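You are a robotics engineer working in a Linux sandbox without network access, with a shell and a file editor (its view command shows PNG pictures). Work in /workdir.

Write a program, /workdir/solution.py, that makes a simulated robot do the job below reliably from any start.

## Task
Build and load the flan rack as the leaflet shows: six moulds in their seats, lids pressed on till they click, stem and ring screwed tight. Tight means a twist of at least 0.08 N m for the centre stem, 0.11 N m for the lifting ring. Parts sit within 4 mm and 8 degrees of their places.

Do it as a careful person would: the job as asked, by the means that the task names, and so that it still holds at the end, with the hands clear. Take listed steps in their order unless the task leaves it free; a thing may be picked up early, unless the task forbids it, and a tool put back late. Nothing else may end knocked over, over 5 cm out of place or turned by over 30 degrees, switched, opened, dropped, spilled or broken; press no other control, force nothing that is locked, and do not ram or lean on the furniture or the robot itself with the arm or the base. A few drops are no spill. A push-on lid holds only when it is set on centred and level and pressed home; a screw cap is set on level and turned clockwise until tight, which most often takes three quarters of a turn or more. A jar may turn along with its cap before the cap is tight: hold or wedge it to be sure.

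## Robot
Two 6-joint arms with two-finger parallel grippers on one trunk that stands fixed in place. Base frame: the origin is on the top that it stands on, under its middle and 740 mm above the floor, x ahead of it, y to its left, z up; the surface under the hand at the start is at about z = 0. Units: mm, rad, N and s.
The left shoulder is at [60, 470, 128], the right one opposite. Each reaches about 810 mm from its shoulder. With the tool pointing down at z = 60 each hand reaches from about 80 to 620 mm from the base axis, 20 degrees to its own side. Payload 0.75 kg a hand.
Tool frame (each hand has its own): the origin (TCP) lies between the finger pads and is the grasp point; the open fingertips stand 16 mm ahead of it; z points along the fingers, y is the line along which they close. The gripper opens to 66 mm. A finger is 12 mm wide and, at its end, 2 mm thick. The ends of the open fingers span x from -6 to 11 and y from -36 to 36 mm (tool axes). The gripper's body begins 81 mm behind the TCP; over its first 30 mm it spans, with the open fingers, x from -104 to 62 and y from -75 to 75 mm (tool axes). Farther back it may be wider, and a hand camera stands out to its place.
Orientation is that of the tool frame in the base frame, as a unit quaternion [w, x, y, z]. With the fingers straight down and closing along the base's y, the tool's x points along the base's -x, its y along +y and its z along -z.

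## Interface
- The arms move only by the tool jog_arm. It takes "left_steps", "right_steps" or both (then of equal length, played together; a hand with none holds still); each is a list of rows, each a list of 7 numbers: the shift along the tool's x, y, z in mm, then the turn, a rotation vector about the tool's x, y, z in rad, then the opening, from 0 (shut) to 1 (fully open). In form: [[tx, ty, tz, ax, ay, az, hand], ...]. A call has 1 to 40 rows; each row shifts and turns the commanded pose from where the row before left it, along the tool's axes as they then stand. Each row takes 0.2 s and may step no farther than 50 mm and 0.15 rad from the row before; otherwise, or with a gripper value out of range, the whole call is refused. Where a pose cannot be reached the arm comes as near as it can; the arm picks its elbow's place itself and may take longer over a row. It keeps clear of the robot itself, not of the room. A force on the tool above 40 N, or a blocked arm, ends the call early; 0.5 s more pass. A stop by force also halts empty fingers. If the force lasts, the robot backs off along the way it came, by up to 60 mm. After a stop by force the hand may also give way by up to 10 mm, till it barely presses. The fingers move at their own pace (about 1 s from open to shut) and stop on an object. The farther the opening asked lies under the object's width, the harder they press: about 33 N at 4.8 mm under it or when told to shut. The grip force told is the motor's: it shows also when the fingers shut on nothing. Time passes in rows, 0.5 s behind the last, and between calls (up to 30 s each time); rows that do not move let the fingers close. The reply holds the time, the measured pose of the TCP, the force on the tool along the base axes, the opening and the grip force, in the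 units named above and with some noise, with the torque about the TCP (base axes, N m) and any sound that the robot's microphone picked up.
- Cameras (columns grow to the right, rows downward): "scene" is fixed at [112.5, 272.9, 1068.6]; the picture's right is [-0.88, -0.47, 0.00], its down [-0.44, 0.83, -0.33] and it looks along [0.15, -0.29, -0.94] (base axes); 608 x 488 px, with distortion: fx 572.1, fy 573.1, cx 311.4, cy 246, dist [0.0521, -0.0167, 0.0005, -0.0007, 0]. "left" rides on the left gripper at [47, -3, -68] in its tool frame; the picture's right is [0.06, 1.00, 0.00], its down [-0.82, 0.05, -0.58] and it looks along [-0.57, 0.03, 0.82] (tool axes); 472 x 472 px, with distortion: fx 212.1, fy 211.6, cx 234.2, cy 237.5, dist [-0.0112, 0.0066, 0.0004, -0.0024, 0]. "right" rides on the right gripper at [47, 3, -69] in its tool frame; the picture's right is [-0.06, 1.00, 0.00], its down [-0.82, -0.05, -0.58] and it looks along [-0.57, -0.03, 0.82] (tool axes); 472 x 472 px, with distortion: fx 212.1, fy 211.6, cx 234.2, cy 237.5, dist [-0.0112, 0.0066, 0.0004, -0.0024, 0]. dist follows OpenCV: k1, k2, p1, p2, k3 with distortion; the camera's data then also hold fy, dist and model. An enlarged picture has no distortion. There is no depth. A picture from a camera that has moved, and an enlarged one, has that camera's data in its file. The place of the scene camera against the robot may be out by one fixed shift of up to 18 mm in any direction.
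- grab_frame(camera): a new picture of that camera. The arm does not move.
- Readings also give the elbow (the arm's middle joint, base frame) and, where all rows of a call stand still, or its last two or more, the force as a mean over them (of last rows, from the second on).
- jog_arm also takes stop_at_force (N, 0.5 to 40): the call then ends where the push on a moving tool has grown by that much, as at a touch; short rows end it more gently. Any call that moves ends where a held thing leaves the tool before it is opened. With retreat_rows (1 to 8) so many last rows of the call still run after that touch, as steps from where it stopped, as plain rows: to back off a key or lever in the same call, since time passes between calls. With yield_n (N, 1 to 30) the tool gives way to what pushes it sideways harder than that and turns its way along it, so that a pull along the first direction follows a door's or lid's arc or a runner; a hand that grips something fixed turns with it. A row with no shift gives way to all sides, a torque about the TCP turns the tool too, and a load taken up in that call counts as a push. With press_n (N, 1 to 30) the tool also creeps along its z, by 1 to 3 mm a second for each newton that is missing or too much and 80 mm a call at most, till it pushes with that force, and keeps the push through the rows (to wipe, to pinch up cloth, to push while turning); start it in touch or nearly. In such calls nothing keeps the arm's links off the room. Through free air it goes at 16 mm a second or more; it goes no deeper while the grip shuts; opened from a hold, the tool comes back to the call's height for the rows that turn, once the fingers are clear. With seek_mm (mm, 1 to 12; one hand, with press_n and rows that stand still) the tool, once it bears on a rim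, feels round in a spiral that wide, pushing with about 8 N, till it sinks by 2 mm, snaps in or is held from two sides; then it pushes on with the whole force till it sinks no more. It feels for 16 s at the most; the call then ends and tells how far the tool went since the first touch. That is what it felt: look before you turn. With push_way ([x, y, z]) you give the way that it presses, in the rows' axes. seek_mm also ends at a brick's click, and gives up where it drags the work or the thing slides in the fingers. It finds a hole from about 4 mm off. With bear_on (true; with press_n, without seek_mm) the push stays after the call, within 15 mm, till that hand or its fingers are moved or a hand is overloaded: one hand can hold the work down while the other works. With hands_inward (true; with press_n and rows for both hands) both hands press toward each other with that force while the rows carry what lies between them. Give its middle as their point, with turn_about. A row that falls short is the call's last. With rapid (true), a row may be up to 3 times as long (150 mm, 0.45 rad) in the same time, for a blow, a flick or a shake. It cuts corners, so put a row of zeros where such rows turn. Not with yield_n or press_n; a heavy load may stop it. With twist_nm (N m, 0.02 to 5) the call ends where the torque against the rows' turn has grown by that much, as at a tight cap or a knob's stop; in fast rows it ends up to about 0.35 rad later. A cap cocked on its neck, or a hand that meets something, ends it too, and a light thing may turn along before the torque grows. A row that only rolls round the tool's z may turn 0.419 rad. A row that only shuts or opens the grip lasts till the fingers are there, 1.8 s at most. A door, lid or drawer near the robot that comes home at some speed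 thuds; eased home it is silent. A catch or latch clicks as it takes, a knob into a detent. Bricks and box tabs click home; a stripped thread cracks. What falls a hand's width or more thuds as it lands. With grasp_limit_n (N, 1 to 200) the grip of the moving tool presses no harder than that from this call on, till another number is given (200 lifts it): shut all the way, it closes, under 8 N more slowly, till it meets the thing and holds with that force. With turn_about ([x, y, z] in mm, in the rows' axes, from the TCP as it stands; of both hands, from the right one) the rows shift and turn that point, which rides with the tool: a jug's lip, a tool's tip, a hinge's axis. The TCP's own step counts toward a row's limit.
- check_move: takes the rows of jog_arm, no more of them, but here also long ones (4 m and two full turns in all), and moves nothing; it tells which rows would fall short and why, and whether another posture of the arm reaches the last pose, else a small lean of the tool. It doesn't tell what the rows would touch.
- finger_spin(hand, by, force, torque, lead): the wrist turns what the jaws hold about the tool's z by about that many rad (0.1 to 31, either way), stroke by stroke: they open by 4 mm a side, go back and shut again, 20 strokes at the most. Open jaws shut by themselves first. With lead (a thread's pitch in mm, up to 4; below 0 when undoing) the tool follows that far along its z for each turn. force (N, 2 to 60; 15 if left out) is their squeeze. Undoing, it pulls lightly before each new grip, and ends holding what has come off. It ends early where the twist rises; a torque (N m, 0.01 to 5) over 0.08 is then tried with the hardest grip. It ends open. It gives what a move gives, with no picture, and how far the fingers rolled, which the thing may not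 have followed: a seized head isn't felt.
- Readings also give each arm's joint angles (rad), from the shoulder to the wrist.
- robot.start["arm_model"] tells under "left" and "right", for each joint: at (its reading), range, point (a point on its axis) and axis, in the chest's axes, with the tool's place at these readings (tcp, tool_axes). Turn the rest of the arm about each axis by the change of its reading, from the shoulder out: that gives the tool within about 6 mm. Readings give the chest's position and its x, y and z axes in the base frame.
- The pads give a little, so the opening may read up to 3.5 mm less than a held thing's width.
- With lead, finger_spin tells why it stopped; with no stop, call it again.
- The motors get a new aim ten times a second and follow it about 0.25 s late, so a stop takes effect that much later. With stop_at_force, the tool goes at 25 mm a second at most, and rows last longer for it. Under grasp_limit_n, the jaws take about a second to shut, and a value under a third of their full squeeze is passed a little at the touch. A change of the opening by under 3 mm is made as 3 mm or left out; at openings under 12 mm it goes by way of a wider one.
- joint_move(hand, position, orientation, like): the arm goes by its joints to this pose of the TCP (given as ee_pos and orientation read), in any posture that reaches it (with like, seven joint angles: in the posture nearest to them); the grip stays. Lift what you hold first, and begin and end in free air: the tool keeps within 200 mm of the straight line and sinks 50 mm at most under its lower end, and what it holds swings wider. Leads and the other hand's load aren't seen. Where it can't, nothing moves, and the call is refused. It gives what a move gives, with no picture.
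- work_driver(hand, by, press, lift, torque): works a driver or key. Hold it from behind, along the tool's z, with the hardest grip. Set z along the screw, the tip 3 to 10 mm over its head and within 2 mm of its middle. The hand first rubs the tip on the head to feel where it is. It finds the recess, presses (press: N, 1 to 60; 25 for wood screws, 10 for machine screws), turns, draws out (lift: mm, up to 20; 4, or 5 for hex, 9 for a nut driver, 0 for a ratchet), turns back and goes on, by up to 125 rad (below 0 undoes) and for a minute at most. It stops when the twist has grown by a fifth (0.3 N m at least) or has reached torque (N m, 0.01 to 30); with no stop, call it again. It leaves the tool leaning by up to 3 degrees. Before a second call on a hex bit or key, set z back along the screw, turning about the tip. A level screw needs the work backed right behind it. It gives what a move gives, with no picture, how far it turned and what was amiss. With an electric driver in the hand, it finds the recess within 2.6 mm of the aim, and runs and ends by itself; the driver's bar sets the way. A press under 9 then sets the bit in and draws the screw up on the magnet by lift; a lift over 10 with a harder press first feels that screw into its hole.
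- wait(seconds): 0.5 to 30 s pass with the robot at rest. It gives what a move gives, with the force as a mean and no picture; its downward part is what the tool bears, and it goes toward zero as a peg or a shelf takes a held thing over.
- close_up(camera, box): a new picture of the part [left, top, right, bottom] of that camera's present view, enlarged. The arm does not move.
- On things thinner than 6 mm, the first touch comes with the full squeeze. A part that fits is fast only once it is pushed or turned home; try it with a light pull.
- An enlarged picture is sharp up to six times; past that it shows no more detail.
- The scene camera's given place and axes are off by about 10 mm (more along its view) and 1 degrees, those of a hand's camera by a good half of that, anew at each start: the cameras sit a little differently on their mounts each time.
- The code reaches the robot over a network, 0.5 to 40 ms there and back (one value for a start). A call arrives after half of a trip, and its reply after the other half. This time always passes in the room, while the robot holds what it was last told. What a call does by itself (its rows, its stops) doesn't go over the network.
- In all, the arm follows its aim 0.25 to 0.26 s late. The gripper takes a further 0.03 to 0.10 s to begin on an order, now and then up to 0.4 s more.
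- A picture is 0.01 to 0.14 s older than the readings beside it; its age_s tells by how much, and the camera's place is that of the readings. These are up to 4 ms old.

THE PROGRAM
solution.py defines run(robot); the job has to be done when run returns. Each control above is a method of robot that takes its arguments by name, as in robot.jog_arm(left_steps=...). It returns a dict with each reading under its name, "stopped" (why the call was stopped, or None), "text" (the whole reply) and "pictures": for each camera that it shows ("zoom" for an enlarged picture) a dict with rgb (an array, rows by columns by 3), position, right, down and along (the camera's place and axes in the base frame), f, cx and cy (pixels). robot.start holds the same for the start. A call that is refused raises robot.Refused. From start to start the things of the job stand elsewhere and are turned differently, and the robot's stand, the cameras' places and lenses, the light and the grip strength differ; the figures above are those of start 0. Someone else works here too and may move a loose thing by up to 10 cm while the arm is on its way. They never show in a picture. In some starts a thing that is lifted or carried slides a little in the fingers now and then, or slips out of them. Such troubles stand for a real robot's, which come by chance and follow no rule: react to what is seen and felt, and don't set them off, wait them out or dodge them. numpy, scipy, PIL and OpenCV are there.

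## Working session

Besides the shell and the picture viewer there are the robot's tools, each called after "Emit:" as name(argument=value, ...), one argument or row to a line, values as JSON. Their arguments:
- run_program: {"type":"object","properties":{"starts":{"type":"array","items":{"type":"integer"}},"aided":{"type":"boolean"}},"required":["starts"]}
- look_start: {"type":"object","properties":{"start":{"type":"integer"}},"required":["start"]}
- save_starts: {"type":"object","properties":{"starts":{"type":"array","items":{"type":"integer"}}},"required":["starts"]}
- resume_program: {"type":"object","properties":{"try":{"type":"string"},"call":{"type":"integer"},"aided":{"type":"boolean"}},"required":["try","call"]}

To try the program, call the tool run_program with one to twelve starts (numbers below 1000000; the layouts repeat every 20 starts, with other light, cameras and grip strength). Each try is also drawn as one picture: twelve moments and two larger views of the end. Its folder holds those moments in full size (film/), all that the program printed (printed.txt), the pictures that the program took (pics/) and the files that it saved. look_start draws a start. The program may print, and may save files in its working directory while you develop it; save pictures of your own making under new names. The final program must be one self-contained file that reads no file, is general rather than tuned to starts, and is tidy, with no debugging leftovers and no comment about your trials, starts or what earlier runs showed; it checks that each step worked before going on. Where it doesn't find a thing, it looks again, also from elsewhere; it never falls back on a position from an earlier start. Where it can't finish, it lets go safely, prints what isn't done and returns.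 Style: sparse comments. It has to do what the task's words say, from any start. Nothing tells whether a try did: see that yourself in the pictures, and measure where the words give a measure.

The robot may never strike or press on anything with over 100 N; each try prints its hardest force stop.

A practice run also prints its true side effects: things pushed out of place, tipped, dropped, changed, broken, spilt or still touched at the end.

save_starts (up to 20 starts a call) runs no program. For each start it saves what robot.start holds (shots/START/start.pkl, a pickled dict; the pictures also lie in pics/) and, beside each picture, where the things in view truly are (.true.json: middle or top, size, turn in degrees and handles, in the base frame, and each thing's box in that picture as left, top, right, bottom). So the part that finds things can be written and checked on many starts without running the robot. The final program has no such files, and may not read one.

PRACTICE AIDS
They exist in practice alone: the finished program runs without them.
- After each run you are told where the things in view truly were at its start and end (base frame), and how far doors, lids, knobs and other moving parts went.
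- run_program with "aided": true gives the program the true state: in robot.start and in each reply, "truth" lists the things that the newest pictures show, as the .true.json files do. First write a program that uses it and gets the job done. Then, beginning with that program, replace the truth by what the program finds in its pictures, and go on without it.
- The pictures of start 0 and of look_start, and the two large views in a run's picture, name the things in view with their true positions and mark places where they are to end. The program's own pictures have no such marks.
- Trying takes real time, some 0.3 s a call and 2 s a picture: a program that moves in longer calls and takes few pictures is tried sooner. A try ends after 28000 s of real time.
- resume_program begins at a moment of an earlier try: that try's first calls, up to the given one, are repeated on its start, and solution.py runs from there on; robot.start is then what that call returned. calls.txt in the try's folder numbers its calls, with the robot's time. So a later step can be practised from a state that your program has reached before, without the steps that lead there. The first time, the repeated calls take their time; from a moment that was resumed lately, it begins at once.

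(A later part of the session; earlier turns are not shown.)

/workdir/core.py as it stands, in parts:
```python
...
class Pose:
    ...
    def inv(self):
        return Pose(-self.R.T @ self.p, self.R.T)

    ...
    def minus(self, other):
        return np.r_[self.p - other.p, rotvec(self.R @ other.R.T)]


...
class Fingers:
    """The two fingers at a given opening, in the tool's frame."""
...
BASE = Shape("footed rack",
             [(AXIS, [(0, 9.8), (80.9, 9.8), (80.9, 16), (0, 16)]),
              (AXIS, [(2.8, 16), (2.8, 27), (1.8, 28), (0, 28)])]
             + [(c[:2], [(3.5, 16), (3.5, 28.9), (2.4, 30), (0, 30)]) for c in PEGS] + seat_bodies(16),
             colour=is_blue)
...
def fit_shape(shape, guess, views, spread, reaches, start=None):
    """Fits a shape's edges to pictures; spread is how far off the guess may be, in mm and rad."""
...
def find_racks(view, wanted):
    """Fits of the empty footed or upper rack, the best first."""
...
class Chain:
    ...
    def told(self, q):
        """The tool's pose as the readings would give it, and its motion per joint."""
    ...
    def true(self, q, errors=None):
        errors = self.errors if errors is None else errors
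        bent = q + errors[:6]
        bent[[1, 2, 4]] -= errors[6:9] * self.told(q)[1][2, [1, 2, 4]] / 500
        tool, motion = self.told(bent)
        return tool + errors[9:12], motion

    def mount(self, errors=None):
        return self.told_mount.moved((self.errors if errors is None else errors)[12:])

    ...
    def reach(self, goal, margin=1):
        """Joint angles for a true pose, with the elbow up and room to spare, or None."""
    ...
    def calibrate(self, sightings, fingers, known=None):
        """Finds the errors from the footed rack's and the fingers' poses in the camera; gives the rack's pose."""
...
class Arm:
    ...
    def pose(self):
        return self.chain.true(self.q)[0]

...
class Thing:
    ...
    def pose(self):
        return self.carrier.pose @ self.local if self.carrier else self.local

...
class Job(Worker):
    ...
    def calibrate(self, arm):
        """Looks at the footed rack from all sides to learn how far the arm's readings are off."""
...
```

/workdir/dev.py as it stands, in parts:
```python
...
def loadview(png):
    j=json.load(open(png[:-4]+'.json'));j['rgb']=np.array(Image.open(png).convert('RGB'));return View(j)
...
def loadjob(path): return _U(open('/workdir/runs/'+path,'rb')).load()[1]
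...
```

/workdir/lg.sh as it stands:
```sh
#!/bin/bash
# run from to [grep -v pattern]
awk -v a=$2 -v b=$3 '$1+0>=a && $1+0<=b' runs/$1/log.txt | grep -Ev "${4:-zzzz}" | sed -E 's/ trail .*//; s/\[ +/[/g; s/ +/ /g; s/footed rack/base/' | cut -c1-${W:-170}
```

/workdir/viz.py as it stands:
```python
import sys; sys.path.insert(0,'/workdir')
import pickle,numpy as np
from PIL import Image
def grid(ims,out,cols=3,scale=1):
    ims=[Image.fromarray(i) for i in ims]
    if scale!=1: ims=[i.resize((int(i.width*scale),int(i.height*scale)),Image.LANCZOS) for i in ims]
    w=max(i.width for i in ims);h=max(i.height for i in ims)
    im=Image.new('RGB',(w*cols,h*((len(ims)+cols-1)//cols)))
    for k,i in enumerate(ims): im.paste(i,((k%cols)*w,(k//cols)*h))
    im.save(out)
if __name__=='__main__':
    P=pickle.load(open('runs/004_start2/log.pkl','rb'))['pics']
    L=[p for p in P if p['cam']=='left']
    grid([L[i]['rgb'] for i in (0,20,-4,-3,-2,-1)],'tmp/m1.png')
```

```bash
cd /workdir; grep calib runs/033_*/log.txt | sed -E 's/runs.033_start//; s/.log.txt//; s/ +/ /g' | cut -c1-150; W=150 ./lg.sh 033_start249 116 150 'zzz' | head -50
```

```text
241: 23 calib [217.9 15.8 0.0] 10 10 [-0.0 -0.3 0.1 5.1 -0.2 -0.7 -0.0 -0.1 -0.2 0.2 0.0 -1.0 7.7 -0.9 -0.2 -0.7 0.5 -0.6]
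241: 77 calib [233.6 20.5 0.0] 10 10 [ 0.0 -0.6 0.6 -1.1 -1.5 -2.7 0.0 -0.1 0.1 -0.1 -0.1 -1.1 -5.0 -0.9 -1.9 -0.1 -0.2 -0.1]
241: 77 calib [217.9 15.8 0.0] 10 10 [ -0.9 -0.6 0.6 -1.1 -1.4 -2.6 0.0 -0.1 0.1 -23.6 -1.9 -1.1 -5.0 -0.9 -1.9 -0.1 -0.2 -0.1]
242: 23 calib [271.2 36.4 0.0] 10 10 [-0.0 0.0 -0.5 1.6 -3.4 -2.7 -0.1 -0.1 0.2 -0.0 0.2 0.2 -1.7 -3.1 -3.3 -0.9 -0.1 -0.6]
242: 77 calib [264.9 36.7 0.0] 10 10 [ 0.0 -0.2 0.2 -1.1 -0.7 1.5 0.1 -0.1 -0.1 -0.1 0.0 -1.2 3.5 0.3 -8.7 0.6 0.2 -0.1]
242: 77 calib [271.2 36.4 0.0] 10 10 [ 0.0 -0.2 0.2 -1.1 -0.7 1.4 0.1 -0.1 -0.1 6.3 -0.3 -1.2 3.5 0.3 -8.7 0.6 0.2 -0.1]
243: 23 calib [278.1 -90.2 0.0] 10 10 [-0.0 0.1 -0.3 2.1 -1.2 -2.3 0.0 0.0 0.0 0.0 0.1 1.0 1.8 0.9 0.2 -0.5 -0.4 -0.5]
243: 77 calib [277.6 -86.9 0.0] 10 10 [ 0.0 -0.0 -0.0 -1.4 1.3 -2.3 0.1 -0.0 -0.2 0.0 0.1 -0.8 6.4 7.8 -2.5 0.1 -0.3 0.2]
243: 77 calib [278.1 -90.2 0.0] 10 10 [-0.4 -0.0 -0.0 -1.4 1.3 -2.3 0.1 -0.0 -0.2 -2.0 -1.7 -0.8 6.4 7.8 -2.5 0.1 -0.3 0.2]
247: 23 calib [303.2 69.6 0.0] 10 10 [ 0.0 0.3 -0.8 -1.2 -3.3 3.8 0.0 -0.1 0.2 -0.2 0.1 -1.0 -5.4 3.5 4.6 0.0 -0.1 0.2]
247: 77 calib [276.9 72.4 0.0] 10 10 [ -0.0 -0.3 0.3 2.6 -0.1 -1.0 -0.2 0.2 -0.1 0.1 -0.0 -0.8 2.5 -0.4 -10.1 -0.6 0.0 0.1]
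247: 77 calib [303.2 69.6 0.0] 10 10 [ -0.5 -0.3 0.3 2.6 -0.1 -1.0 -0.2 0.2 -0.1 22.2 -1.1 -0.7 2.4 -0.5 -10.1 -0.6 0.0 0.1]
248: 23 calib [263.2 109.3 0.0] 10 10 [ 0.0 0.3 -0.3 -2.7 1.4 0.3 -0.1 0.1 0.0 -0.1 -0.1 0.5 -0.4 -1.4 0.1 0.2 0.3 -0.2]
248: 81 calib [263.2 105.6 0.0] 10 10 [-0.0 -0.0 -0.3 0.6 -0.1 0.9 -0.0 -0.1 -0.0 0.0 -0.1 -0.5 0.2 3.3 4.7 -0.4 -0.5 -0.1]
248: 81 calib [263.2 109.3 0.0] 10 10 [ 0.6 -0.0 -0.3 0.6 -0.1 0.9 -0.0 -0.1 0.0 5.8 1.6 -0.5 0.2 3.3 4.7 -0.4 -0.5 -0.1]
249: 23 calib [311.1 45.5 0.0] 10 10 [ 0.0 0.4 -0.6 -2.8 -4.4 2.4 -0.1 -0.1 0.0 -0.2 0.1 -2.6 3.1 -1.9 0.4 0.2 -0.6 -0.4]
249: 79 calib [287.7 39.5 0.0] 10 10 [ 0.0 -0.1 0.3 -0.7 -0.2 -3.2 -0.1 -0.1 -0.3 -0.0 0.0 -2.2 -2.2 1.7 -0.5 -0.1 0.4 0.7]
249: 79 calib [311.1 45.5 0.0] 10 10 [ 1.0 -0.1 0.3 -0.7 -0.2 -3.3 -0.0 -0.1 -0.3 32.2 2.2 -2.1 -2.2 1.7 -0.4 -0.1 0.4 0.7]
250: 23 calib [214.1 107.7 0.0] 10 10 [ 0.0 -0.1 0.2 0.0 0.2 2.5 -0.1 0.1 0.0 0.0 0.0 0.9 1.8 -2.7 -2.9 0.4 -0.7 -0.4]
250: 77 calib [201.5 114.6 0.0] 9 9 [-0.0 -0.5 0.1 4.1 0.5 -0.5 0.0 0.0 0.0 0.1 -0.0 -2.2 3.5 -4.0 8.6 0.3 -0.2 -0.0]
250: 77 calib [214.1 107.7 0.0] 9 9 [-1.4 -0.5 0.1 4.1 0.5 -0.4 0.0 0.0 0.0 -0.9 -3.4 -2.2 3.6 -4.0 8.6 0.3 -0.2 -0.0]
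252: 23 calib [219.1 85.7 0.0] 10 10 [ 0.0 -0.1 -0.0 -1.3 2.0 2.1 0.0 -0.0 -0.1 -0.0 -0.1 -1.2 -1.4 -1.9 7.2 0.4 -0.5 -0.2]
252: 77 calib [226.2 46.4 0.0] 10 10 [ -0.3 -0.2 -0.0 1.1 -3.1 -2.6 -0.1 -0.5 -0.4 -12.0 -37.2 -4.9 -12.3 -5.5 2.2 0.0 -0.4 0.1]
254: 23 calib [251.6 -41.4 0.0] 10 10 [ 0.0 -0.1 0.0 1.9 0.8 0.2 -0.2 0.1 -0.1 0.1 -0.0 -0.2 7.2 -4.9 -5.6 -0.0 -0.4 -0.2]
254: 77 calib [268.3 -42.1 0.0] 10 10 [ 0.0 -0.0 0.1 -1.8 -1.6 1.3 -0.0 0.1 -0.3 -0.1 -0.0 -1.3 -7.2 -4.5 0.6 0.3 0.2 -0.3]
254: 77 calib [251.6 -41.4 0.0] 10 10 [ 0.4 -0.0 0.1 -1.8 -1.6 1.3 -0.0 0.1 -0.3 -14.2 -0.6 -1.4 -7.2 -4.5 0.6 0.3 0.2 -0.3]
255: 23 calib [322.8 130.1 0.0] 10 10 [-0.0 0.1 -0.1 -2.7 0.9 0.0 -0.1 0.1 -0.0 -0.1 -0.1 0.2 -3.7 2.1 5.0 -0.2 -0.2 -0.7]
255: 79 calib [313.0 132.0 0.0] 10 10 [-0.1 -0.4 -0.3 3.1 -0.6 -1.3 -0.1 -0.1 -0.2 0.1 -0.1 -0.5 -0.2 2.8 4.7 -0.0 -0.1 -0.1]
255: 79 calib [322.8 130.1 0.0] 10 10 [ 0.1 -0.4 -0.3 3.1 -0.5 -1.3 -0.1 -0.1 -0.2 12.0 -2.9 -0.5 -0.2 2.8 4.7 -0.0 -0.1 -0.1]
257: 23 calib [218.8 84.1 0.0] 10 10 [ 0.0 0.1 -0.2 -1.5 0.7 0.3 -0.0 0.1 -0.2 -0.1 -0.1 -0.6 0.5 6.2 5.6 -0.1 0.3 -0.5]
257: 77 calib [210.9 83.3 0.0] 10 10 [ 0.0 0.1 0.1 -0.0 1.9 -2.5 0.1 -0.1 -0.1 0.0 0.1 -0.4 0.8 3.3 -6.7 0.8 -0.3 -0.2]
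257: 77 calib [218.8 84.1 0.0] 10 10 [-0.2 0.1 0.1 -0.0 1.9 -2.5 0.1 -0.1 -0.1 6.1 1.3 -0.4 0.8 3.3 -6.7 0.8 -0.3 -0.2]
259: 23 calib [201.0 -40.5 0.0] 10 10 [-0.0 -0.1 0.1 3.1 0.6 -6.6 0.1 -0.1 -0.2 0.1 0.0 0.1 -3.5 4.1 3.8 0.2 0.2 -0.2]
259: 79 calib [202.0 -34.8 0.0] 10 10 [-0.0 -0.0 0.2 0.7 2.2 -2.1 0.0 -0.0 -0.3 0.1 0.1 0.3 -0.0 0.7 3.1 0.0 -0.4 0.1]
259: 79 calib [201.1 -40.5 0.0] 10 10 [ -1.5 -0.0 0.2 0.7 2.2 -2.0 0.0 -0.0 -0.3 -11.9 -1.9 0.3 -0.0 0.7 3.1 0.0 -0.4 0.1]
 116 refit ring 0.62/193 [398.7 -194.9 21.7] t103.2 y-50 moved [0.2 0.4 -0.5] [-1.4 2.8 0.5]
 116 survey right 
 117 CHECKPOINT prepare t=182
 118 travel right [240.0 -340.0 215.0] t180.0 y0 miss [2.1 0.6 -1.0] room 30 t=184
 119 travel left [313.4 44.5 78.5] t180.0 y0 miss [4.4 7.7 -5.4] room 21 t=188
 120 refit base WEAK 0.08/466 [308.7 38.3 1.0] t0.9 y25 moved [-2.4 -7.3 1.0] [-0.3 0.9 4.0]
 120 TROUBLE Trouble('the base is not where it was')
 123 lift left [0.0 0.0 70.0] miss [2.4 1.8 -2.0]
 124 travel left [310.7 43.1 78.5] t180.0 y180 miss [6.5 4.6 -0.8] room 26 t=198
 125 refit base WEAK 0.08/373 [300.7 50.2 -0.4] t0.7 y17 moved [-10.4 4.7 -0.4] [0.0 0.7 -3.9]
 125 TROUBLE Trouble('the base is not where it was')
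 128 lift left [0.0 0.0 70.0] miss [2.0 1.9 -2.2]
 129 travel left [308.8 46.6 78.5] t180.0 y0 miss [5.4 4.7 -2.0] room 25 t=207
 130 refit base WEAK 0.10/312 [305.1 48.0 -0.2] t0.1 y16 moved [-6.0 2.5 -0.2] [-0.0 -0.0 -4.4]
 130 TROUBLE Trouble('the base is not where it was')
 133 lift left [0.0 0.0 70.0] miss [2.4 3.1 -1.0]
 134 travel left [308.8 44.6 78.5] t180.0 y0 miss [6.5 5.5 0.4] room 27 t=215
 135 refit base WEAK 0.09/608 [302.3 44.7 2.9] t1.4 y22 moved [-8.8 -0.8 2.9] [-0.2 1.4 0.8]
 135 TROUBLE Trouble('the base is not where it was')
 138 lift left [0.0 0.0 70.0] miss [1.9 3.0 -1.3]
 139 travel left [312.7 47.5 78.5] t180.0 y0 miss [2.6 3.4 1.6] room 28 t=229
 140 refit base WEAK 0.08/523 [310.8 39.2 0.9] t0.1 y24 moved [-0.3 -6.4 0.9] [-0.0 0.1 3.3]
 140 TROUBLE Trouble('the base is not where it was')
 143 lift left [0.0 0.0 70.0] miss [2.4 2.3 0.2]
 144 travel left [310.8 48.0 78.5] t180.0 y0 miss [6.6 5.8 1.1] room 28 t=237
 145 refit base WEAK 0.09/381 [302.2 42.0 -0.0] t0.3 y25 moved [-8.9 -3.5 -0.0] [0.3 0.1 4.4]
 145 TROUBLE Trouble('the base is not where it was')
 148 lift left [0.0 0.0 70.0] miss [3.0 2.4 -0.0]
 149 travel left [313.6 45.8 78.5] t180.0 y90 miss [6.6 5.8 1.5] room 28 t=246
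 150 refit base WEAK 0.08/385 [311.9 37.9 -0.1] t0.5 y25 moved [0.8 -7.6 -0.1] [0.3 0.4 4.2]
 150 TROUBLE Trouble('the base is not where it was')
 150 Traceback (most recent call last):
```

```bash
cd /workdir; W=150 ./lg.sh 033_start241 135 191 'sink' | head -70
```

```text
 136 lift left [0.0 0.0 60.0] miss [0.3 -2.2 9.3]
 137 refit base 0.52/636 [215.3 -1.6 0.9] t0.4 y60 moved [0.1 0.1 0.4] [0.1 0.0 -0.3]
 138 CHECKPOINT centre t=208
 139 travel left [240.0 340.0 215.0] t180.0 y0 miss [1.4 -0.9 -0.9] room 30 t=212
 140 travel right [444.1 -271.8 121.8] t179.7 y-145 miss [0.7 1.9 4.6] room 9 t=216
 141 refit stem 0.59/165 [441.9 -271.3 7.9] t0.1 y0 moved [0.3 -0.5 1.1] [-0.2 -0.1 -0.0]
 142 lower right [444.3 -272.1 101.9] miss [0.2 2.0 4.8] [0.7 -0.3 0.1]
 143 refit stem 0.58/164 [442.4 -271.3 8.3] t0.2 y0 moved [0.5 0.1 0.4] [-0.0 -0.1 -0.0]
 144 lower right [444.7 -272.0 78.3] miss [-0.6 0.9 -1.0] [0.1 0.1 -0.4]
 146 lift right [0.0 0.0 34.0] miss [-0.3 -0.1 -3.1]
 147 held stem 0.55/121 pad [2.1 -0.6 8.7] axis [0.3 0.3] moved [0.3 -0.9 0.2] [0.3 -0.1 0.0] open 12.7
 147 yaw 345.0 3.1590810463552064
 148 travel right [216.9 -0.1 129.6] t179.6 y-71 miss [1.1 -2.7 -1.4] room 30 t=228
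 149 held stem 0.37/119 pad [1.9 -0.6 9.3] axis [0.1 0.2] moved [0.0 0.1 0.6] [-0.1 0.1 -0.1] open 12.7
 150 refit base 0.57/585 [215.7 -0.7 0.8] t0.1 y60 moved [0.3 0.8 0.3] [0.0 -0.0 0.2]
 151 lower right [217.1 0.8 116.1] miss [0.7 0.6 -1.7] [-0.5 -0.5 -0.1]
 152 held stem SLID 0.46/149 pad [-3.2 -0.7 14.3] axis [23.4 0.5] moved [-29.4 -0.4 -0.2] [0.2 -23.9 0.5] open 12.7
 152 TROUBLE Trouble('the stem has turned in the fingers')
 154 lift right [0.0 0.0 70.0] miss [0.8 -0.5 -4.1]
 155 travel right [222.7 17.5 180.3] t172.0 y72 miss [1.2 1.6 -10.5] room 30 t=237
 156 refit base 0.56/701 [215.1 -1.0 0.7] t0.0 y60 moved [-0.6 -0.3 0.2] [-0.0 -0.0 0.0]
 156 yaw 105.0 2.16966136611855
 157 travel right [212.3 -0.0 135.1] t155.9 y148 miss [1.1 -2.2 -2.7] room 29 t=241
 158 held stem WEAK SLID 0.24/161 pad [4.0 -0.3 36.0] axis [5.3 0.9] moved [26.1 -0.0 26.7] [3.0 18.8 -10.2] open 12.7
 158 TROUBLE Trouble('the stem has turned in the fingers')
 160 lift right [0.0 0.0 70.0] miss [2.2 0.6 -5.7]
 161 travel right [212.0 18.3 180.2] t172.0 y102 miss [0.0 0.7 -11.3] room 30 t=249
 162 refit base 0.61/677 [215.0 -1.0 0.9] t0.1 y60 moved [-0.0 0.1 0.4] [-0.0 -0.0 -0.0]
 162 yaw 59.99999999999999 1.5344133596568181
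 163 travel right [214.7 6.3 156.4] t174.6 y76 miss [1.5 -2.9 -1.7] room 30 t=251
 164 held stem WEAK SLID 0.20/157 pad [-1.2 -0.1 39.4] axis [14.0 -1.8] moved [-14.4 3.1 1.8] [-2.6 -8.9 -0.6] open 12.7
 164 TROUBLE Trouble('the stem slipped')
 166 lift right [0.0 0.0 70.0] miss [3.0 1.1 -6.4]
 167 travel right [205.6 -32.3 193.1] t156.0 y72 miss [-1.3 1.0 -7.6] room 30 t=258
 168 refit base 0.63/714 [214.7 -1.0 0.7] t0.0 y60 moved [-0.4 -0.0 0.2] [0.0 -0.0 -0.0]
 168 yaw 285.0 2.7124475585654495
 169 travel right [220.1 -5.9 156.2] t174.6 y-59 miss [-1.9 -2.1 -2.5] room 30 t=263
 170 held stem WEAK SLID 0.18/162 pad [7.9 -1.4 47.8] axis [7.9 1.8] moved [1.1 -2.0 11.5] [1.6 -2.5 -6.1] open 12.7
 170 TROUBLE Trouble('the stem slipped')
 172 lift right [0.0 0.0 70.0] miss [0.9 0.2 -7.1]
 173 travel right [205.3 -32.3 192.9] t156.0 y72 miss [3.0 0.2 -7.3] room 30 t=272
 174 refit base 0.64/690 [214.9 -0.9 0.5] t0.0 y60 moved [0.3 0.1 0.0] [0.0 -0.0 0.0]
 174 yaw 165.0 3.033526795169606
 175 travel right [208.0 -3.2 156.0] t174.6 y-179 miss [2.4 -3.3 -3.6] room 29 t=278
 176 held stem WEAK SLID 0.23/164 pad [2.0 -0.7 43.4] axis [-0.5 0.1] moved [4.1 0.4 7.7] [-0.2 5.9 -11.8] open 12.7
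 177 refit base 0.58/603 [215.4 -1.4 0.6] t0.0 y60 moved [0.5 -0.4 0.1] [0.0 0.0 0.0]
 178 lower right [213.9 -2.1 150.1] miss [1.1 -0.6 -0.3] [-0.1 -0.4 0.1]
 179 held stem WEAK SLID 0.17/145 pad [-15.2 -1.3 43.4] axis [15.4 -1.9] moved [-33.8 1.6 -2.3] [-1.9 -16.1 -1.6] open 12.7
 179 TROUBLE Trouble('the stem slipped')
 181 lift right [0.0 0.0 70.0] miss [0.5 1.4 -7.3]
 182 travel right [206.0 -32.7 192.8] t156.0 y72 miss [-1.2 2.5 -7.3] room 30 t=290
 183 refit base 0.62/704 [215.0 -1.0 0.6] t0.0 y60 moved [-0.4 0.3 0.1] [0.0 -0.0 0.0]
 183 yaw 255.0 5.345660604705521
 184 travel right [215.8 -2.6 164.0] t179.5 y-54 miss [1.4 -2.1 -2.3] room 30 t=296
 185 held stem WEAK SLID 0.26/130 pad [-21.4 -4.5 51.4] axis [23.9 -3.0] moved [-49.0 -0.6 2.4] [-0.2 -25.4 -14.1] open 12.7
 185 TROUBLE Trouble('the stem has turned in the fingers')
 187 lift right [0.0 0.0 69.8] miss [0.3 1.7 -7.5]
 188 travel right [205.6 -32.4 192.7] t156.0 y72 miss [-1.0 2.7 -9.1] room 30 t=306
 189 refit base 0.62/726 [214.8 -0.9 0.7] t0.0 y60 moved [-0.1 0.1 0.2] [0.0 -0.0 -0.0]
 189 yaw 210.0 3.965779912587119
 190 travel right [217.9 -8.0 176.0] t155.1 y-127 miss [0.4 -3.2 -3.2] room 29 t=312
 191 held stem WEAK SLID 0.26/162 pad [4.2 -0.9 54.5] axis [9.1 -0.6] moved [41.2 1.1 7.9] [9.8 14.5 -24.3] open 12.7
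 191 TROUBLE Trouble('the stem has turned in the fingers')
 191 Traceback (most recent call last):
```

```bash
cd /workdir; cat ov.py; python3 ov.py 033_start241 0147_held 0149_held 0152_held 0158_held 0164_held 0176_held
```

```text
import sys,glob,numpy as np
from PIL import Image
from viz import grid
d='runs/'+sys.argv[1]
fs=[f for n in sys.argv[2:] for f in sorted(glob.glob(f'{d}/ov/{n if "_" in n else n.zfill(4)}*'))]
grid([np.array(Image.open(f).convert('RGB').resize((470,470))) for f in fs],'tmp/m1.png',min(len(fs),3))
```

View /workdir/tmp/m1.png

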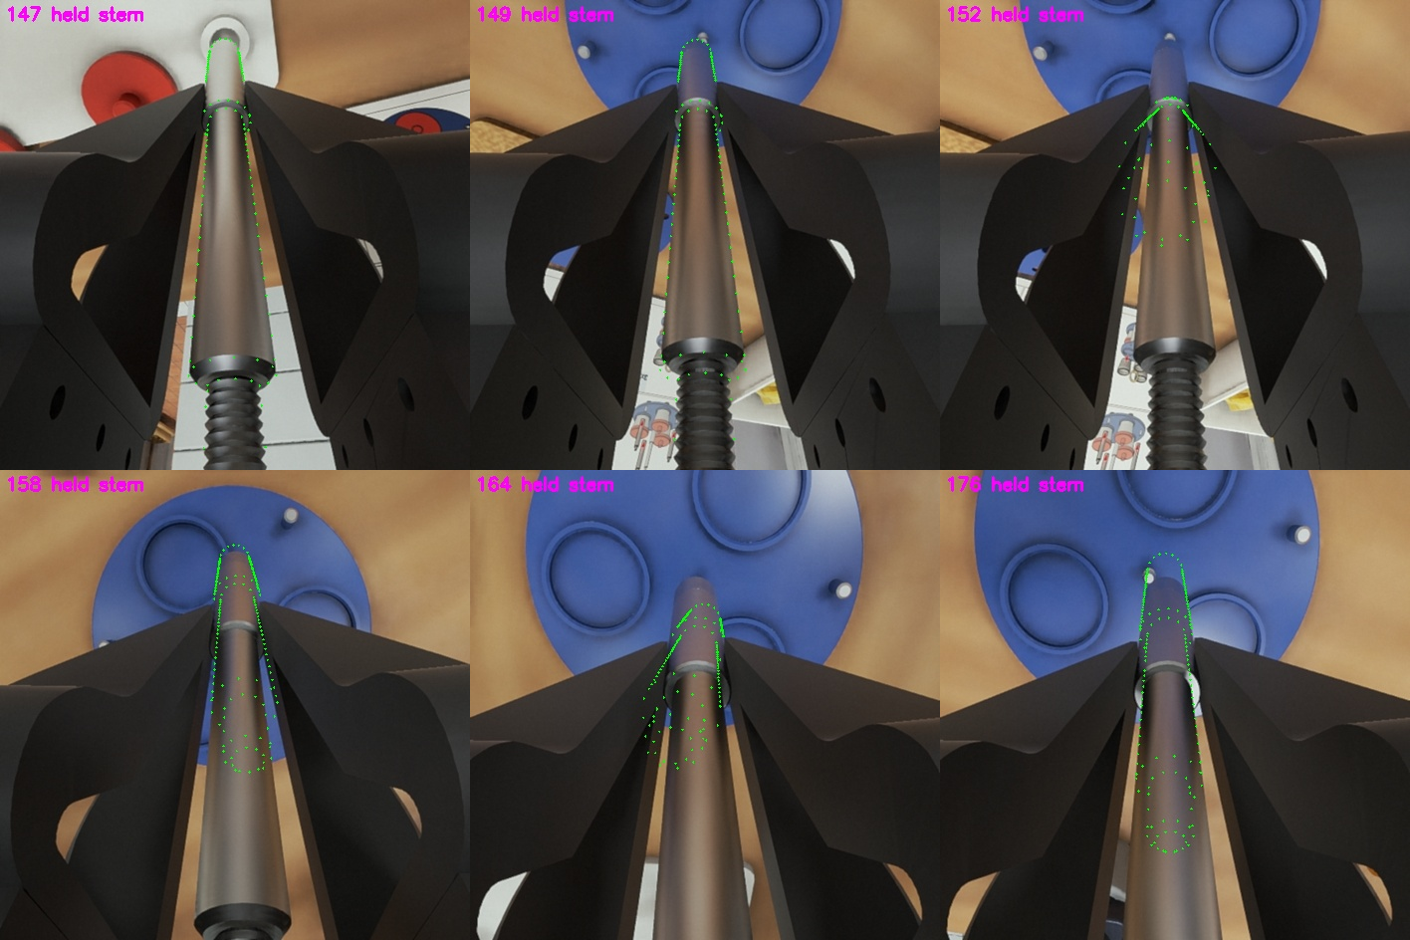

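```bash
cd /workdir; grep -n "INJECT\|TROUBLE" runs/033_start247/log.txt | head -3; n=$(grep TROUBLE runs/033_start247/log.txt | head -1 | awk '{print $1}'); W=150 ./lg.sh 033_start247 $((n-12)) $((n+50)) 'sink|stands' | head -50
```

```text
355: 358 TROUBLE Trouble('the right arm was stopped: stopped in row 4 (right hand): the held thing left the tool; the commanded pose is now the measured one')
392: 409 TROUBLE Trouble('not to be found: lid')
429: 460 TROUBLE Trouble('not to be found: lid')
 346 lower right [528.3 -278.5 36.6] miss [-0.3 -0.0 2.0] [0.0 0.1 -0.1]
 348 lift right [0.0 0.0 34.0] miss [0.5 -0.2 -2.7]
 349 held lid 0.52/183 pad [1.7 -0.1 10.2] axis [-12.3 0.1] moved [-0.3 -0.1 0.1] [0.0 -0.4 -0.1] open 12.7
 349 yaw 300.0 23.393712328489666
 350 travel right [189.8 38.4 116.6] t167.6 y-44 miss [2.1 2.0 3.3] room 12 t=603
 351 held lid SLID 0.51/186 pad [2.5 -0.0 17.0] axis [-11.4 -0.1] moved [0.6 0.1 6.9] [-0.3 -0.9 -0.8] open 12.7
 352 refit base 0.53/290 [215.7 -1.6 0.6] t0.0 y61 moved [0.7 0.7 0.1] [0.0 0.0 0.0]
 352 refit mould 0.57/197 [190.9 38.5 17.6] t0.0 y-44 moved [0.2 -0.0 0.0] [-0.0 0.0 -0.0]
 353 lower right [190.3 39.2 109.9] miss [1.4 1.0 -1.5] [-0.2 -0.9 0.4]
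 354 held lid 0.52/186 pad [2.5 0.0 17.0] axis [-11.4 0.2] moved [-0.0 -0.0 0.0] [0.3 -0.0 -0.1] open 12.7
 355 refit base 0.54/298 [215.7 -1.8 0.6] t0.0 y61 moved [-0.0 -0.2 0.1] [0.0 0.0 0.0]
 355 refit mould 0.54/171 [190.9 38.3 17.6] t0.0 y-44 moved [-0.0 0.0 0.0] [-0.0 0.0 0.0]
 356 lower right [190.1 38.9 94.5] miss [1.5 -0.8 -3.0] [-0.6 0.1 -0.0]
 357 lower right [190.1 38.9 94.5] miss [1.3 -0.8 -3.7] [-0.3 0.1 -0.0]
 358 > jog_arm {} [173.6, 41.9, 109.5] [-0.7, 4.2, 0.5] [-0.02, -0.02, -0.08] 0.0 stopped in row 4 (right hand): the held thing left the tool; the com
 358 TROUBLE Trouble('the right arm was stopped: stopped in row 4 (right hand): the held thing left the tool; the commanded pose is now the measured o
 361 lift right [0.0 0.0 70.0] miss [0.4 -1.8 7.0]
 362 travel right [211.1 -21.3 192.1] t172.0 y72 miss [-2.0 1.0 -2.6] room 22 t=622
 363 refit base 0.44/341 [214.9 -1.5 0.1] t0.0 y61 moved [-0.7 0.3 -0.4] [-0.0 -0.0 -0.0]
 365 travel right [110.0 -190.0 215.0] t180.0 y0 miss [1.0 0.1 2.2] room 30 t=626
 368 travel right [250.0 -170.0 215.0] t180.0 y0 miss [-4.2 -3.0 1.0] room 30 t=628
 371 travel right [350.0 -130.0 215.0] t158.0 y0 miss [-5.9 -3.4 1.1] room 30 t=630
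 374 travel right [370.0 -360.0 215.0] t158.0 y0 miss [-1.6 -0.4 0.6] room 30 t=632
 377 travel right [240.0 -390.0 215.0] t180.0 y0 miss [-0.5 -1.4 1.7] room 30 t=634
 380 travel right [85.0 -120.0 215.0] t180.0 y0 miss [1.9 -6.3 0.8] room 30 t=667
 383 travel right [225.0 -100.0 215.0] t180.0 y0 miss [-2.1 -5.4 1.6] room 30 t=670
 386 travel right [325.0 -60.0 215.0] t158.0 y30 miss [-5.0 -5.0 0.1] room 30 t=672
 389 travel right [345.0 -290.0 215.0] t158.0 y30 miss [-0.1 -1.2 -0.7] room 30 t=674
 392 travel right [215.0 -320.0 215.0] t180.0 y0 miss [1.8 -1.8 2.1] room 30 t=676
 395 travel right [85.0 -260.0 215.0] t180.0 y0 miss [0.8 -5.0 -0.5] room 30 t=709
 398 travel right [225.0 -240.0 215.0] t180.0 y0 miss [-3.0 -4.4 0.5] room 30 t=712
 401 travel right [325.0 -200.0 215.0] t158.0 y-30 miss [-0.8 -6.5 -1.0] room 30 t=714
 404 travel right [345.0 -430.0 215.0] t158.0 y-30 miss [0.5 0.2 -1.0] room 30 t=716
 407 travel right [215.0 -460.0 215.0] t180.0 y0 miss [-0.1 -2.1 1.7] room 30 t=718
```

```bash
cd /workdir; grep TROUBLE runs/033_start252/log.txt | awk '{printf "%s ",$1}'; echo; W=140 ./lg.sh 033_start252 117 185 'sink|stands|lift' | head -60
```

```text
118 158 170 191 198 324 333 348 455 549 900 909 924 1020 1056 
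 117 travel left [228.2 44.8 78.5] t180.0 y0 miss [0.6 3.6 1.3] room 30 t=173
 118 refit base WEAK 0.07/573 [233.8 44.1 1.4] t0.5 y83 moved [7.5 -2.3 1.4] [0.5 0.3 1.5]
 118 TROUBLE Trouble('the base is not where it was')
 122 travel left [234.6 67.2 193.4] t172.0 y-99 miss [-3.9 -4.5 -3.7] room 30 t=181
 123 refit base WEAK 0.06/813 [228.6 43.0 0.3] t0.0 y83 moved [2.3 -3.4 -0.2] [0.0 0.0 0.9]
 124 refit base 0.57/499 [219.0 85.8 0.4] t0.0 y83 moved [-0.5 -1.2 -0.1] [0.0 -0.0 1.2]
 125 travel left [226.9 106.8 193.8] t172.0 y-98 miss [-3.1 -3.9 -3.0] room 30 t=183
 127 travel left [218.1 83.5 78.9] t180.0 y0 miss [0.8 -1.3 5.7] room 30 t=186
 128 refit base 0.64/663 [219.2 85.7 0.9] t0.1 y83 moved [0.2 -0.2 0.5] [0.0 -0.1 0.0]
 129 lower left [218.3 83.3 58.4] miss [1.3 -2.7 4.9] [-0.7 -0.4 -0.3]
 130 refit base 0.63/625 [219.5 85.7 1.0] t0.1 y83 moved [0.3 0.0 0.1] [0.0 -0.0 0.0]
 131 lower left [218.5 83.3 34.5] miss [0.8 0.1 0.6] [0.1 -0.1 0.0]
 134 held base 0.64/480 pad [2.9 -0.0 10.3] axis [0.5 -0.0] moved [0.7 -0.0 0.4] [-0.0 -0.1 0.1] open 5.2
 135 travel left [213.0 -2.1 69.8] t179.5 y-126 miss [0.1 7.0 -11.2] room 24 t=196
 136 lower left [213.0 -2.1 51.8] miss [-0.9 4.1 -10.6] [1.4 0.2 -0.0]
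 137 lower left [213.0 -2.1 36.8] miss [-0.7 -1.0 0.1] [0.1 0.1 -0.0]
 144 refit base 0.58/634 [214.1 -1.7 0.6] t0.2 y60 moved [0.1 -0.8 0.1] [0.1 0.0 0.2]
 145 CHECKPOINT centre t=208
 146 travel left [240.0 340.0 215.0] t180.0 y0 miss [-0.3 -2.1 0.1] room 30 t=214
 147 travel right [432.0 -261.7 123.1] t179.9 y28 miss [-0.4 -0.0 -1.8] room 11 t=218
 148 refit stem 0.66/165 [430.8 -260.8 9.7] t0.4 y-0 moved [1.1 0.3 1.6] [-0.3 -0.3 -0.0]
 149 lower right [432.8 -261.1 103.7] miss [-0.6 1.5 -2.1] [-0.6 0.1 -0.2]
 150 refit stem 0.63/164 [430.8 -261.0 8.8] t0.4 y-0 moved [-0.0 -0.2 -0.8] [-0.0 0.0 -0.0]
 151 lower right [432.8 -261.3 78.9] miss [-0.8 -2.1 1.0] [-0.1 0.0 0.2]
 152 lower right [432.8 -261.3 78.9] miss [-0.1 -0.9 -1.0] [-0.2 0.2 0.2]
 155 held stem 0.60/116 pad [2.8 0.5 8.2] axis [0.3 0.1] moved [-0.4 0.3 -0.2] [0.1 -0.3 0.0] open 12.6
 155 yaw 345.0 6.286529451336885
 156 travel right [216.8 -0.6 128.8] t179.7 y-21 miss [0.7 -3.3 -12.0] room 20 t=232
 157 held stem 0.39/115 pad [2.4 0.5 8.3] axis [0.6 -0.1] moved [-0.7 0.3 0.1] [-0.2 -0.3 -0.0] open 12.6
 158 refit base WEAK 0.09/449 [218.6 -2.1 0.7] t0.0 y59 moved [4.5 -0.4 0.2] [-0.0 0.0 -0.7]
 158 TROUBLE Trouble('the rack is not where it was')
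 161 travel right [209.5 9.6 183.4] t172.0 y102 miss [0.6 0.3 -22.9] room 30 t=240
 162 refit base WEAK 0.09/615 [213.2 3.0 0.6] t0.0 y63 moved [-0.9 4.7 0.1] [-0.0 0.0 2.6]
 163 refit base 0.59/365 [219.7 -41.1 0.2] t0.0 y59 moved [0.1 1.7 -0.3] [-0.0 0.0 -1.2]
 164 travel right [215.5 -29.7 183.1] t172.0 y100 miss [0.1 1.9 -18.3] room 30 t=243
 165 yaw 59.99999999999999 6.2945434228709445
 166 travel right [219.6 -38.6 128.5] t179.4 y118 miss [3.4 -0.8 -4.4] room 28 t=245
 167 held stem 0.37/118 pad [2.8 0.5 9.3] axis [0.3 -0.0] moved [0.7 -0.1 1.0] [0.0 0.3 3.2] open 12.6
 168 refit base 0.66/493 [220.5 -41.1 1.2] t0.0 y59 moved [0.8 -0.0 0.7] [0.0 0.0 -0.1]
 169 lower right [220.1 -38.3 116.5] miss [-0.4 1.1 -3.7] [-0.5 0.2 -0.1]
 170 held stem SLID 0.41/128 pad [2.8 -0.1 3.0] axis [19.3 -3.4] moved [-19.9 3.0 -9.9] [-1.5 -19.7 -10.8] open 12.6
 170 TROUBLE Trouble('the stem has turned in the fingers')
 173 travel right [214.4 -51.2 184.1] t164.0 y69 miss [2.6 -0.0 -17.3] room 30 t=254
 174 refit base 0.63/678 [219.6 -41.3 0.2] t0.1 y59 moved [-1.0 -0.2 -0.3] [0.0 -0.1 0.0]
 174 yaw 285.0 6.961383900849347
 175 travel right [222.5 -43.4 122.2] t160.0 y-19 miss [-1.6 -3.9 -11.2] room 21 t=259
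 176 held stem 0.40/118 pad [2.6 -0.3 3.2] axis [18.8 -3.5] moved [0.3 -0.1 0.3] [-0.1 0.5 -0.1] open 12.6
 177 refit base 0.59/364 [220.3 -40.1 0.8] t0.1 y59 moved [0.7 1.2 0.3] [-0.1 -0.0 0.1]
 178 lower right [223.3 -41.9 108.9] miss [1.8 -1.4 0.9] [0.2 -0.4 -0.2]
 179 held stem WEAK 0.35/110 pad [2.9 -0.2 2.8] axis [19.1 -4.0] moved [-0.1 0.6 -0.6] [-0.3 -0.3 -0.6] open 12.6
 180 refit base 0.58/364 [220.3 -40.5 0.5] t0.1 y59 moved [0.1 -0.4 0.0] [-0.1 -0.0 -0.0]
 181 lower right [223.4 -42.5 94.2] miss [0.6 -0.0 -0.6] [-0.2 -0.1 -0.0]
 181 offset 0 [0.1 -0.7 11.4] [0.0 0.0 0.0]
```

```bash
cd /workdir; W=150 ./lg.sh 033_start249 76 116 'sink|stands|lift|travel' | head -24; grep -A10 "survey right" runs/033_start249/log.txt | cut -c1-80; W=150 ./lg.sh 033_start252 58 80 'zzz' | head -20; ls runs/033_start249/ov | grep -i upper; python3 ov.py 033_start249 0096 0098 0120
```

```text
 79 calib [287.7 39.5 0.0] 10 10 [0.0 -0.1 0.3 -0.7 -0.2 -3.2 -0.1 -0.1 -0.3 -0.0 0.0 -2.2 -2.2 1.7 -0.5 -0.1 0.4 0.7]
 79 calib [311.1 45.5 0.0] 10 10 [1.0 -0.1 0.3 -0.7 -0.2 -3.3 -0.0 -0.1 -0.3 32.2 2.2 -2.1 -2.2 1.7 -0.4 -0.1 0.4 0.7]
 94 find upper rack [310.2 45.2 12.0] 0 0.54 665
 96 refit upper rack 0.63/683 [310.8 45.8 12.8] t0.1 y21 moved [0.6 0.6 0.9] [-0.0 -0.5 -0.0]
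 96 find lid [405.2 -391.3 7.4] 2 0.56 337
 98 refit lid 0.59/265 [404.3 -391.6 8.8] t0.3 y0 moved [-0.9 -0.2 1.4] [0.5 1.8 -0.0]
 98 find lid [309.9 -392.8 7.8] 0 0.49 287
 100 refit lid 0.63/260 [309.6 -393.0 9.1] t0.2 y0 moved [-0.2 -0.2 1.3] [0.2 -0.1 -0.0]
 100 find lid [542.8 -419.2 3.3] 10 0.48 153
 102 refit lid 0.50/245 [540.8 -419.4 4.7] t10.5 y-0 moved [-2.0 -0.2 1.5] [0.1 0.1 -0.0]
 104 refit lid 0.51/243 [538.4 -418.0 5.2] t10.2 y-0 moved [-2.4 1.3 0.4] [-0.1 -0.4 -0.0]
 104 find lid [187.2 -234.5 -1.6] 2 0.47 331
 106 refit lid 0.60/261 [186.4 -235.3 1.7] t0.2 y0 moved [-0.8 -0.8 3.3] [1.5 -0.9 -0.0]
 106 find lid [498.1 -300.4 7.3] 0 0.45 197
 108 refit lid 0.53/252 [497.2 -300.8 8.0] t0.4 y-0 moved [-0.9 -0.4 0.7] [0.0 0.0 -0.0]
 108 find lid [403.5 -302.0 7.4] 1 0.45 347
 110 refit lid 0.58/266 [402.6 -302.2 9.7] t0.3 y0 moved [-0.9 -0.2 2.2] [0.0 0.8 -0.0]
 110 find stem [518.1 -221.8 -0.2] 1 0.38 114
 112 refit stem 0.58/168 [508.5 -217.8 5.5] t0.0 y-0 moved [-9.6 4.0 5.7] [0.6 1.2 -0.1]
 112 find sleeve [447.2 -180.9 1.2] 0 0.45 93
 114 refit sleeve 0.60/156 [448.2 -181.2 -0.2] t0.1 y-0 moved [1.0 -0.3 -1.4] [0.2 -0.1 0.0]
 114 find ring [398.5 -195.3 22.2] 106 0.45 259
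 116 refit ring 0.62/193 [398.7 -194.9 21.7] t103.2 y-50 moved [0.2 0.4 -0.5] [-1.4 2.8 0.5]
 116 survey right 
 116 survey right 
      upper rack [310.8  45.8  12.8] t0.1 y21 
      lid [ 404.3 -391.6    8.8] t0.3 y0 
      lid [ 309.6 -393.0    9.1] t0.2 y0 
      lid [ 538.4 -418.0    5.2] t10.2 y-0 
      lid [ 186.4 -235.3    1.7] t0.2 y0 
      lid [ 497.2 -300.8    8.0] t0.4 y-0 
      lid [ 402.6 -302.2    9.7] t0.3 y0 
      stem [ 508.5 -217.8    5.5] t0.0 y-0 
      sleeve [ 448.2 -181.2   -0.2] t0.1 y-0 
      ring [ 398.7 -194.9   21.7] t103.2 y-50
 58 travel right [215.1 60.0 194.9] t175.0 y74 miss [4.7 2.1 5.2] room 30 t=84
 60 travel right [273.7 37.8 190.0] t153.3 y-86 miss [0.2 1.0 -18.9] room 30 t=88
 62 travel right [189.4 66.7 190.0] t171.4 y64 miss [-0.0 -1.9 -12.3] room 30 t=91
 64 travel right [212.2 49.6 190.0] t165.0 y74 miss [0.0 1.4 -22.1] room 30 t=95
 66 travel right [268.7 42.7 190.0] t158.3 y-160 miss [-0.6 0.3 -7.4] room 30 t=97
 68 travel right [238.0 59.1 190.0] t171.4 y84 miss [2.3 -2.9 -11.4] room 30 t=101
 70 travel right [151.1 78.8 190.0] t153.3 y-126 miss [0.8 -2.3 -12.3] room 13 t=104
 72 travel right [215.6 61.7 190.0] t170.0 y74 miss [-1.2 2.4 -24.9] room 30 t=108
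 74 travel right [160.0 73.0 190.0] t158.3 y-52 miss [2.3 -0.7 -13.2] room 30 t=110
 76 travel right [218.7 72.5 190.0] t170.0 y74 miss [0.6 -0.5 -19.4] room 30 t=113
 77 calib [226.2 46.4 0.0] 10 10 [-0.3 -0.2 -0.0 1.1 -3.1 -2.6 -0.1 -0.5 -0.4 -12.0 -37.2 -4.9 -12.3 -5.5 2.2 0.0 -0.4 0.1]
 78 travel right [110.0 -190.0 215.0] t180.0 y0 miss [2.2 0.6 -8.7] room 30 t=118
0096_fit_upper.jpg
```

View /workdir/tmp/m1.png

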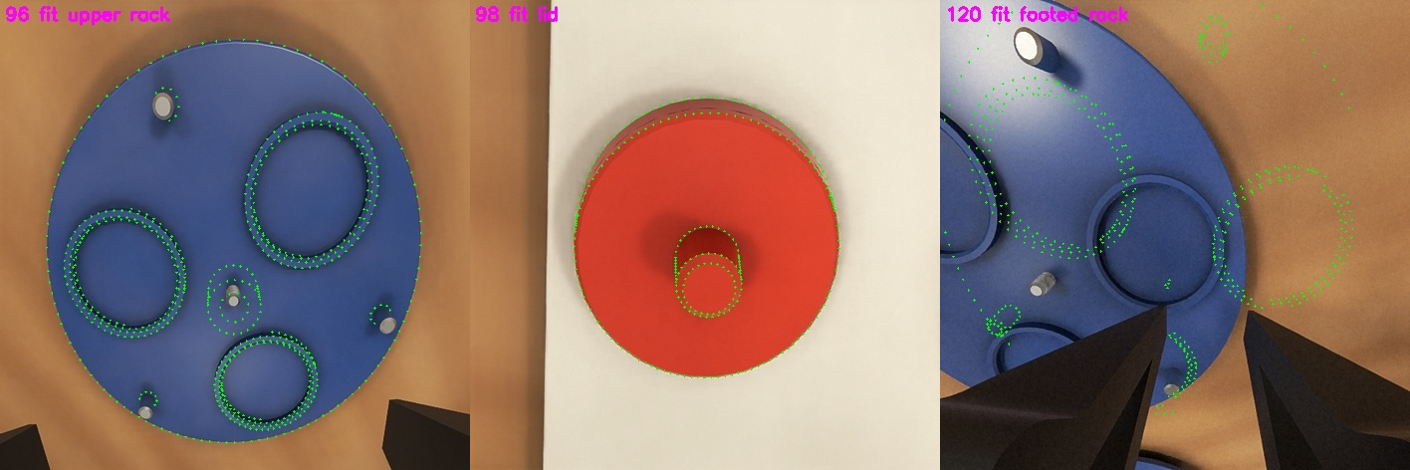

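```bash
cd /workdir; cat > tmp/cal252.py <<'E'
from dev import *
import core,sys
def sight(run,side,a,b):
    j=loadjob(run+'/ck_prepare.pkl');arm=getattr(j,side);ch=arm.chain;ch.errors=np.zeros(18);S=[];V=[]
    for f in sorted(glob.glob(f'runs/{run}/pics/*_{side}.png'))[a:b]:
        v=loadview(f);q=ch.reach(v.told@ch.told_mount.inv,margin=-.2)
        if q is None: print('noq');continue
        v.pose=ch.true(q)[0]@ch.mount();v.blockers=[(Fingers(66),ch.true(q)[0])];V.append(v)
        for fit in find_racks(v,BASE)[:1]: S.append((q,v.pose.inv@fit.pose));print(f[-14:],fit.pose.p,round(fit.score,2))
    for v in V: v.pose,v.blockers=ch.told_mount,[]
    fit=fit_shape(Fingers(66),Pose(),V[::2],[5,5,5,.01,.01,.015],(24,12,6,3,2));print('fingers',fit.pose.minus(Pose()),fit.score)
    return ch,S,ch.told_mount.inv@fit.pose
if __name__=='__main__':
    ch,S,F=sight('033_start252','right',1,11)
    pickle.dump((ch,S,F),open('tmp/c252.pkl','wb'))
    ls=core.least_squares
    def spy(*a,**k):
        r=ls(*a,**k);print('  ls',r.cost,r.nfev,r.status,r.x[:3],r.x[12:15]*8,r.fun[60:66]);return r
    core.least_squares=spy
    for k in range(3):
        r,ft=ch.calibrate(S,F);print(r.p,ft.sum(),ch.errors*np.r_[[57.3]*9,[1]*6,[57.3]*3])
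E
python3 -m tmp.cal252
```

```text
/071_right.png [225.34  45.11  -2.29] 0.6
/074_right.png [216.08  62.65   4.71] 0.6
/076_right.png [222.65  63.2   -0.04] 0.6
/079_right.png [225.15  47.15  -5.29] 0.61
/081_right.png [222.74  46.22  -1.42] 0.62
/084_right.png [242.56  47.35  -1.48] 0.61
/086_right.png [245.3   46.13   7.33] 0.62
/089_right.png [225.79  47.81  -1.8 ] 0.59
/091_right.png [229.06  48.15  -0.63] 0.59
/093_right.png [225.15  48.23  -0.97] 0.6
fingers [-5.52 -5.65 -0.57  0.    0.   -0.01] 0.24799531355411797
  ls 2339.7217364155654 4 0 [0.19 0.47 0.57] [-11.87 -29.1   -5.37] [-42.92 -29.58  -7.17   1.    -1.71  -1.64]
  ls 109.49733478638221 12 0 [1.04 1.41 4.89] [-11.37 -37.67 -11.21] [-74.35 -57.3    5.53   0.08  -0.18  -0.33]
[226.37  46.52   0.  ] 10 [ -0.19  -0.35   0.06   1.09  -3.19  -2.94  -0.08  -0.49  -0.4  -11.37 -37.67  -5.6  -12.71  -5.6    2.54  -0.03  -0.34   0.26]
  ls 2166.9765748034165 4 0 [ 4.66 33.65 -0.98] [-0.03 -0.22  9.41] [-35.59 -26.93  -4.73   1.3   -2.3   -1.79]
  ls 100.52063639857838 12 0 [10.11 40.12  0.38] [-0.06 -0.25 -8.74] [-75.47 -57.71   8.09   0.06  -0.11  -0.32]
[236.59  85.45   0.  ] 10 [ -0.04  -0.24  -0.13   1.09  -3.3   -3.04  -0.06  -0.39  -0.34  -0.06  -0.25  -4.37 -13.08  -5.71   3.23  -0.05  -0.26   0.26]
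  ls 2166.92736219541 4 0 [-6.02 -5.03 -1.32] [0.04 0.03 9.29] [-35.61 -26.95  -4.71   1.3   -2.3   -1.79]
  ls 116.9025744115613 12 0 [-5.87 -4.93 -0.62] [-7.04 -4.77 -3.83] [-69.68 -57.27   3.43   0.09  -0.47  -0.49]
[230.86  79.48   0.  ] 9 [ -0.18   0.86  -0.56   1.05  -3.01  -2.82  -0.49  -0.48  -0.21  -7.04  -4.77  -1.92 -11.15  -5.63   2.22  -0.03  -0.67   0.22]
```

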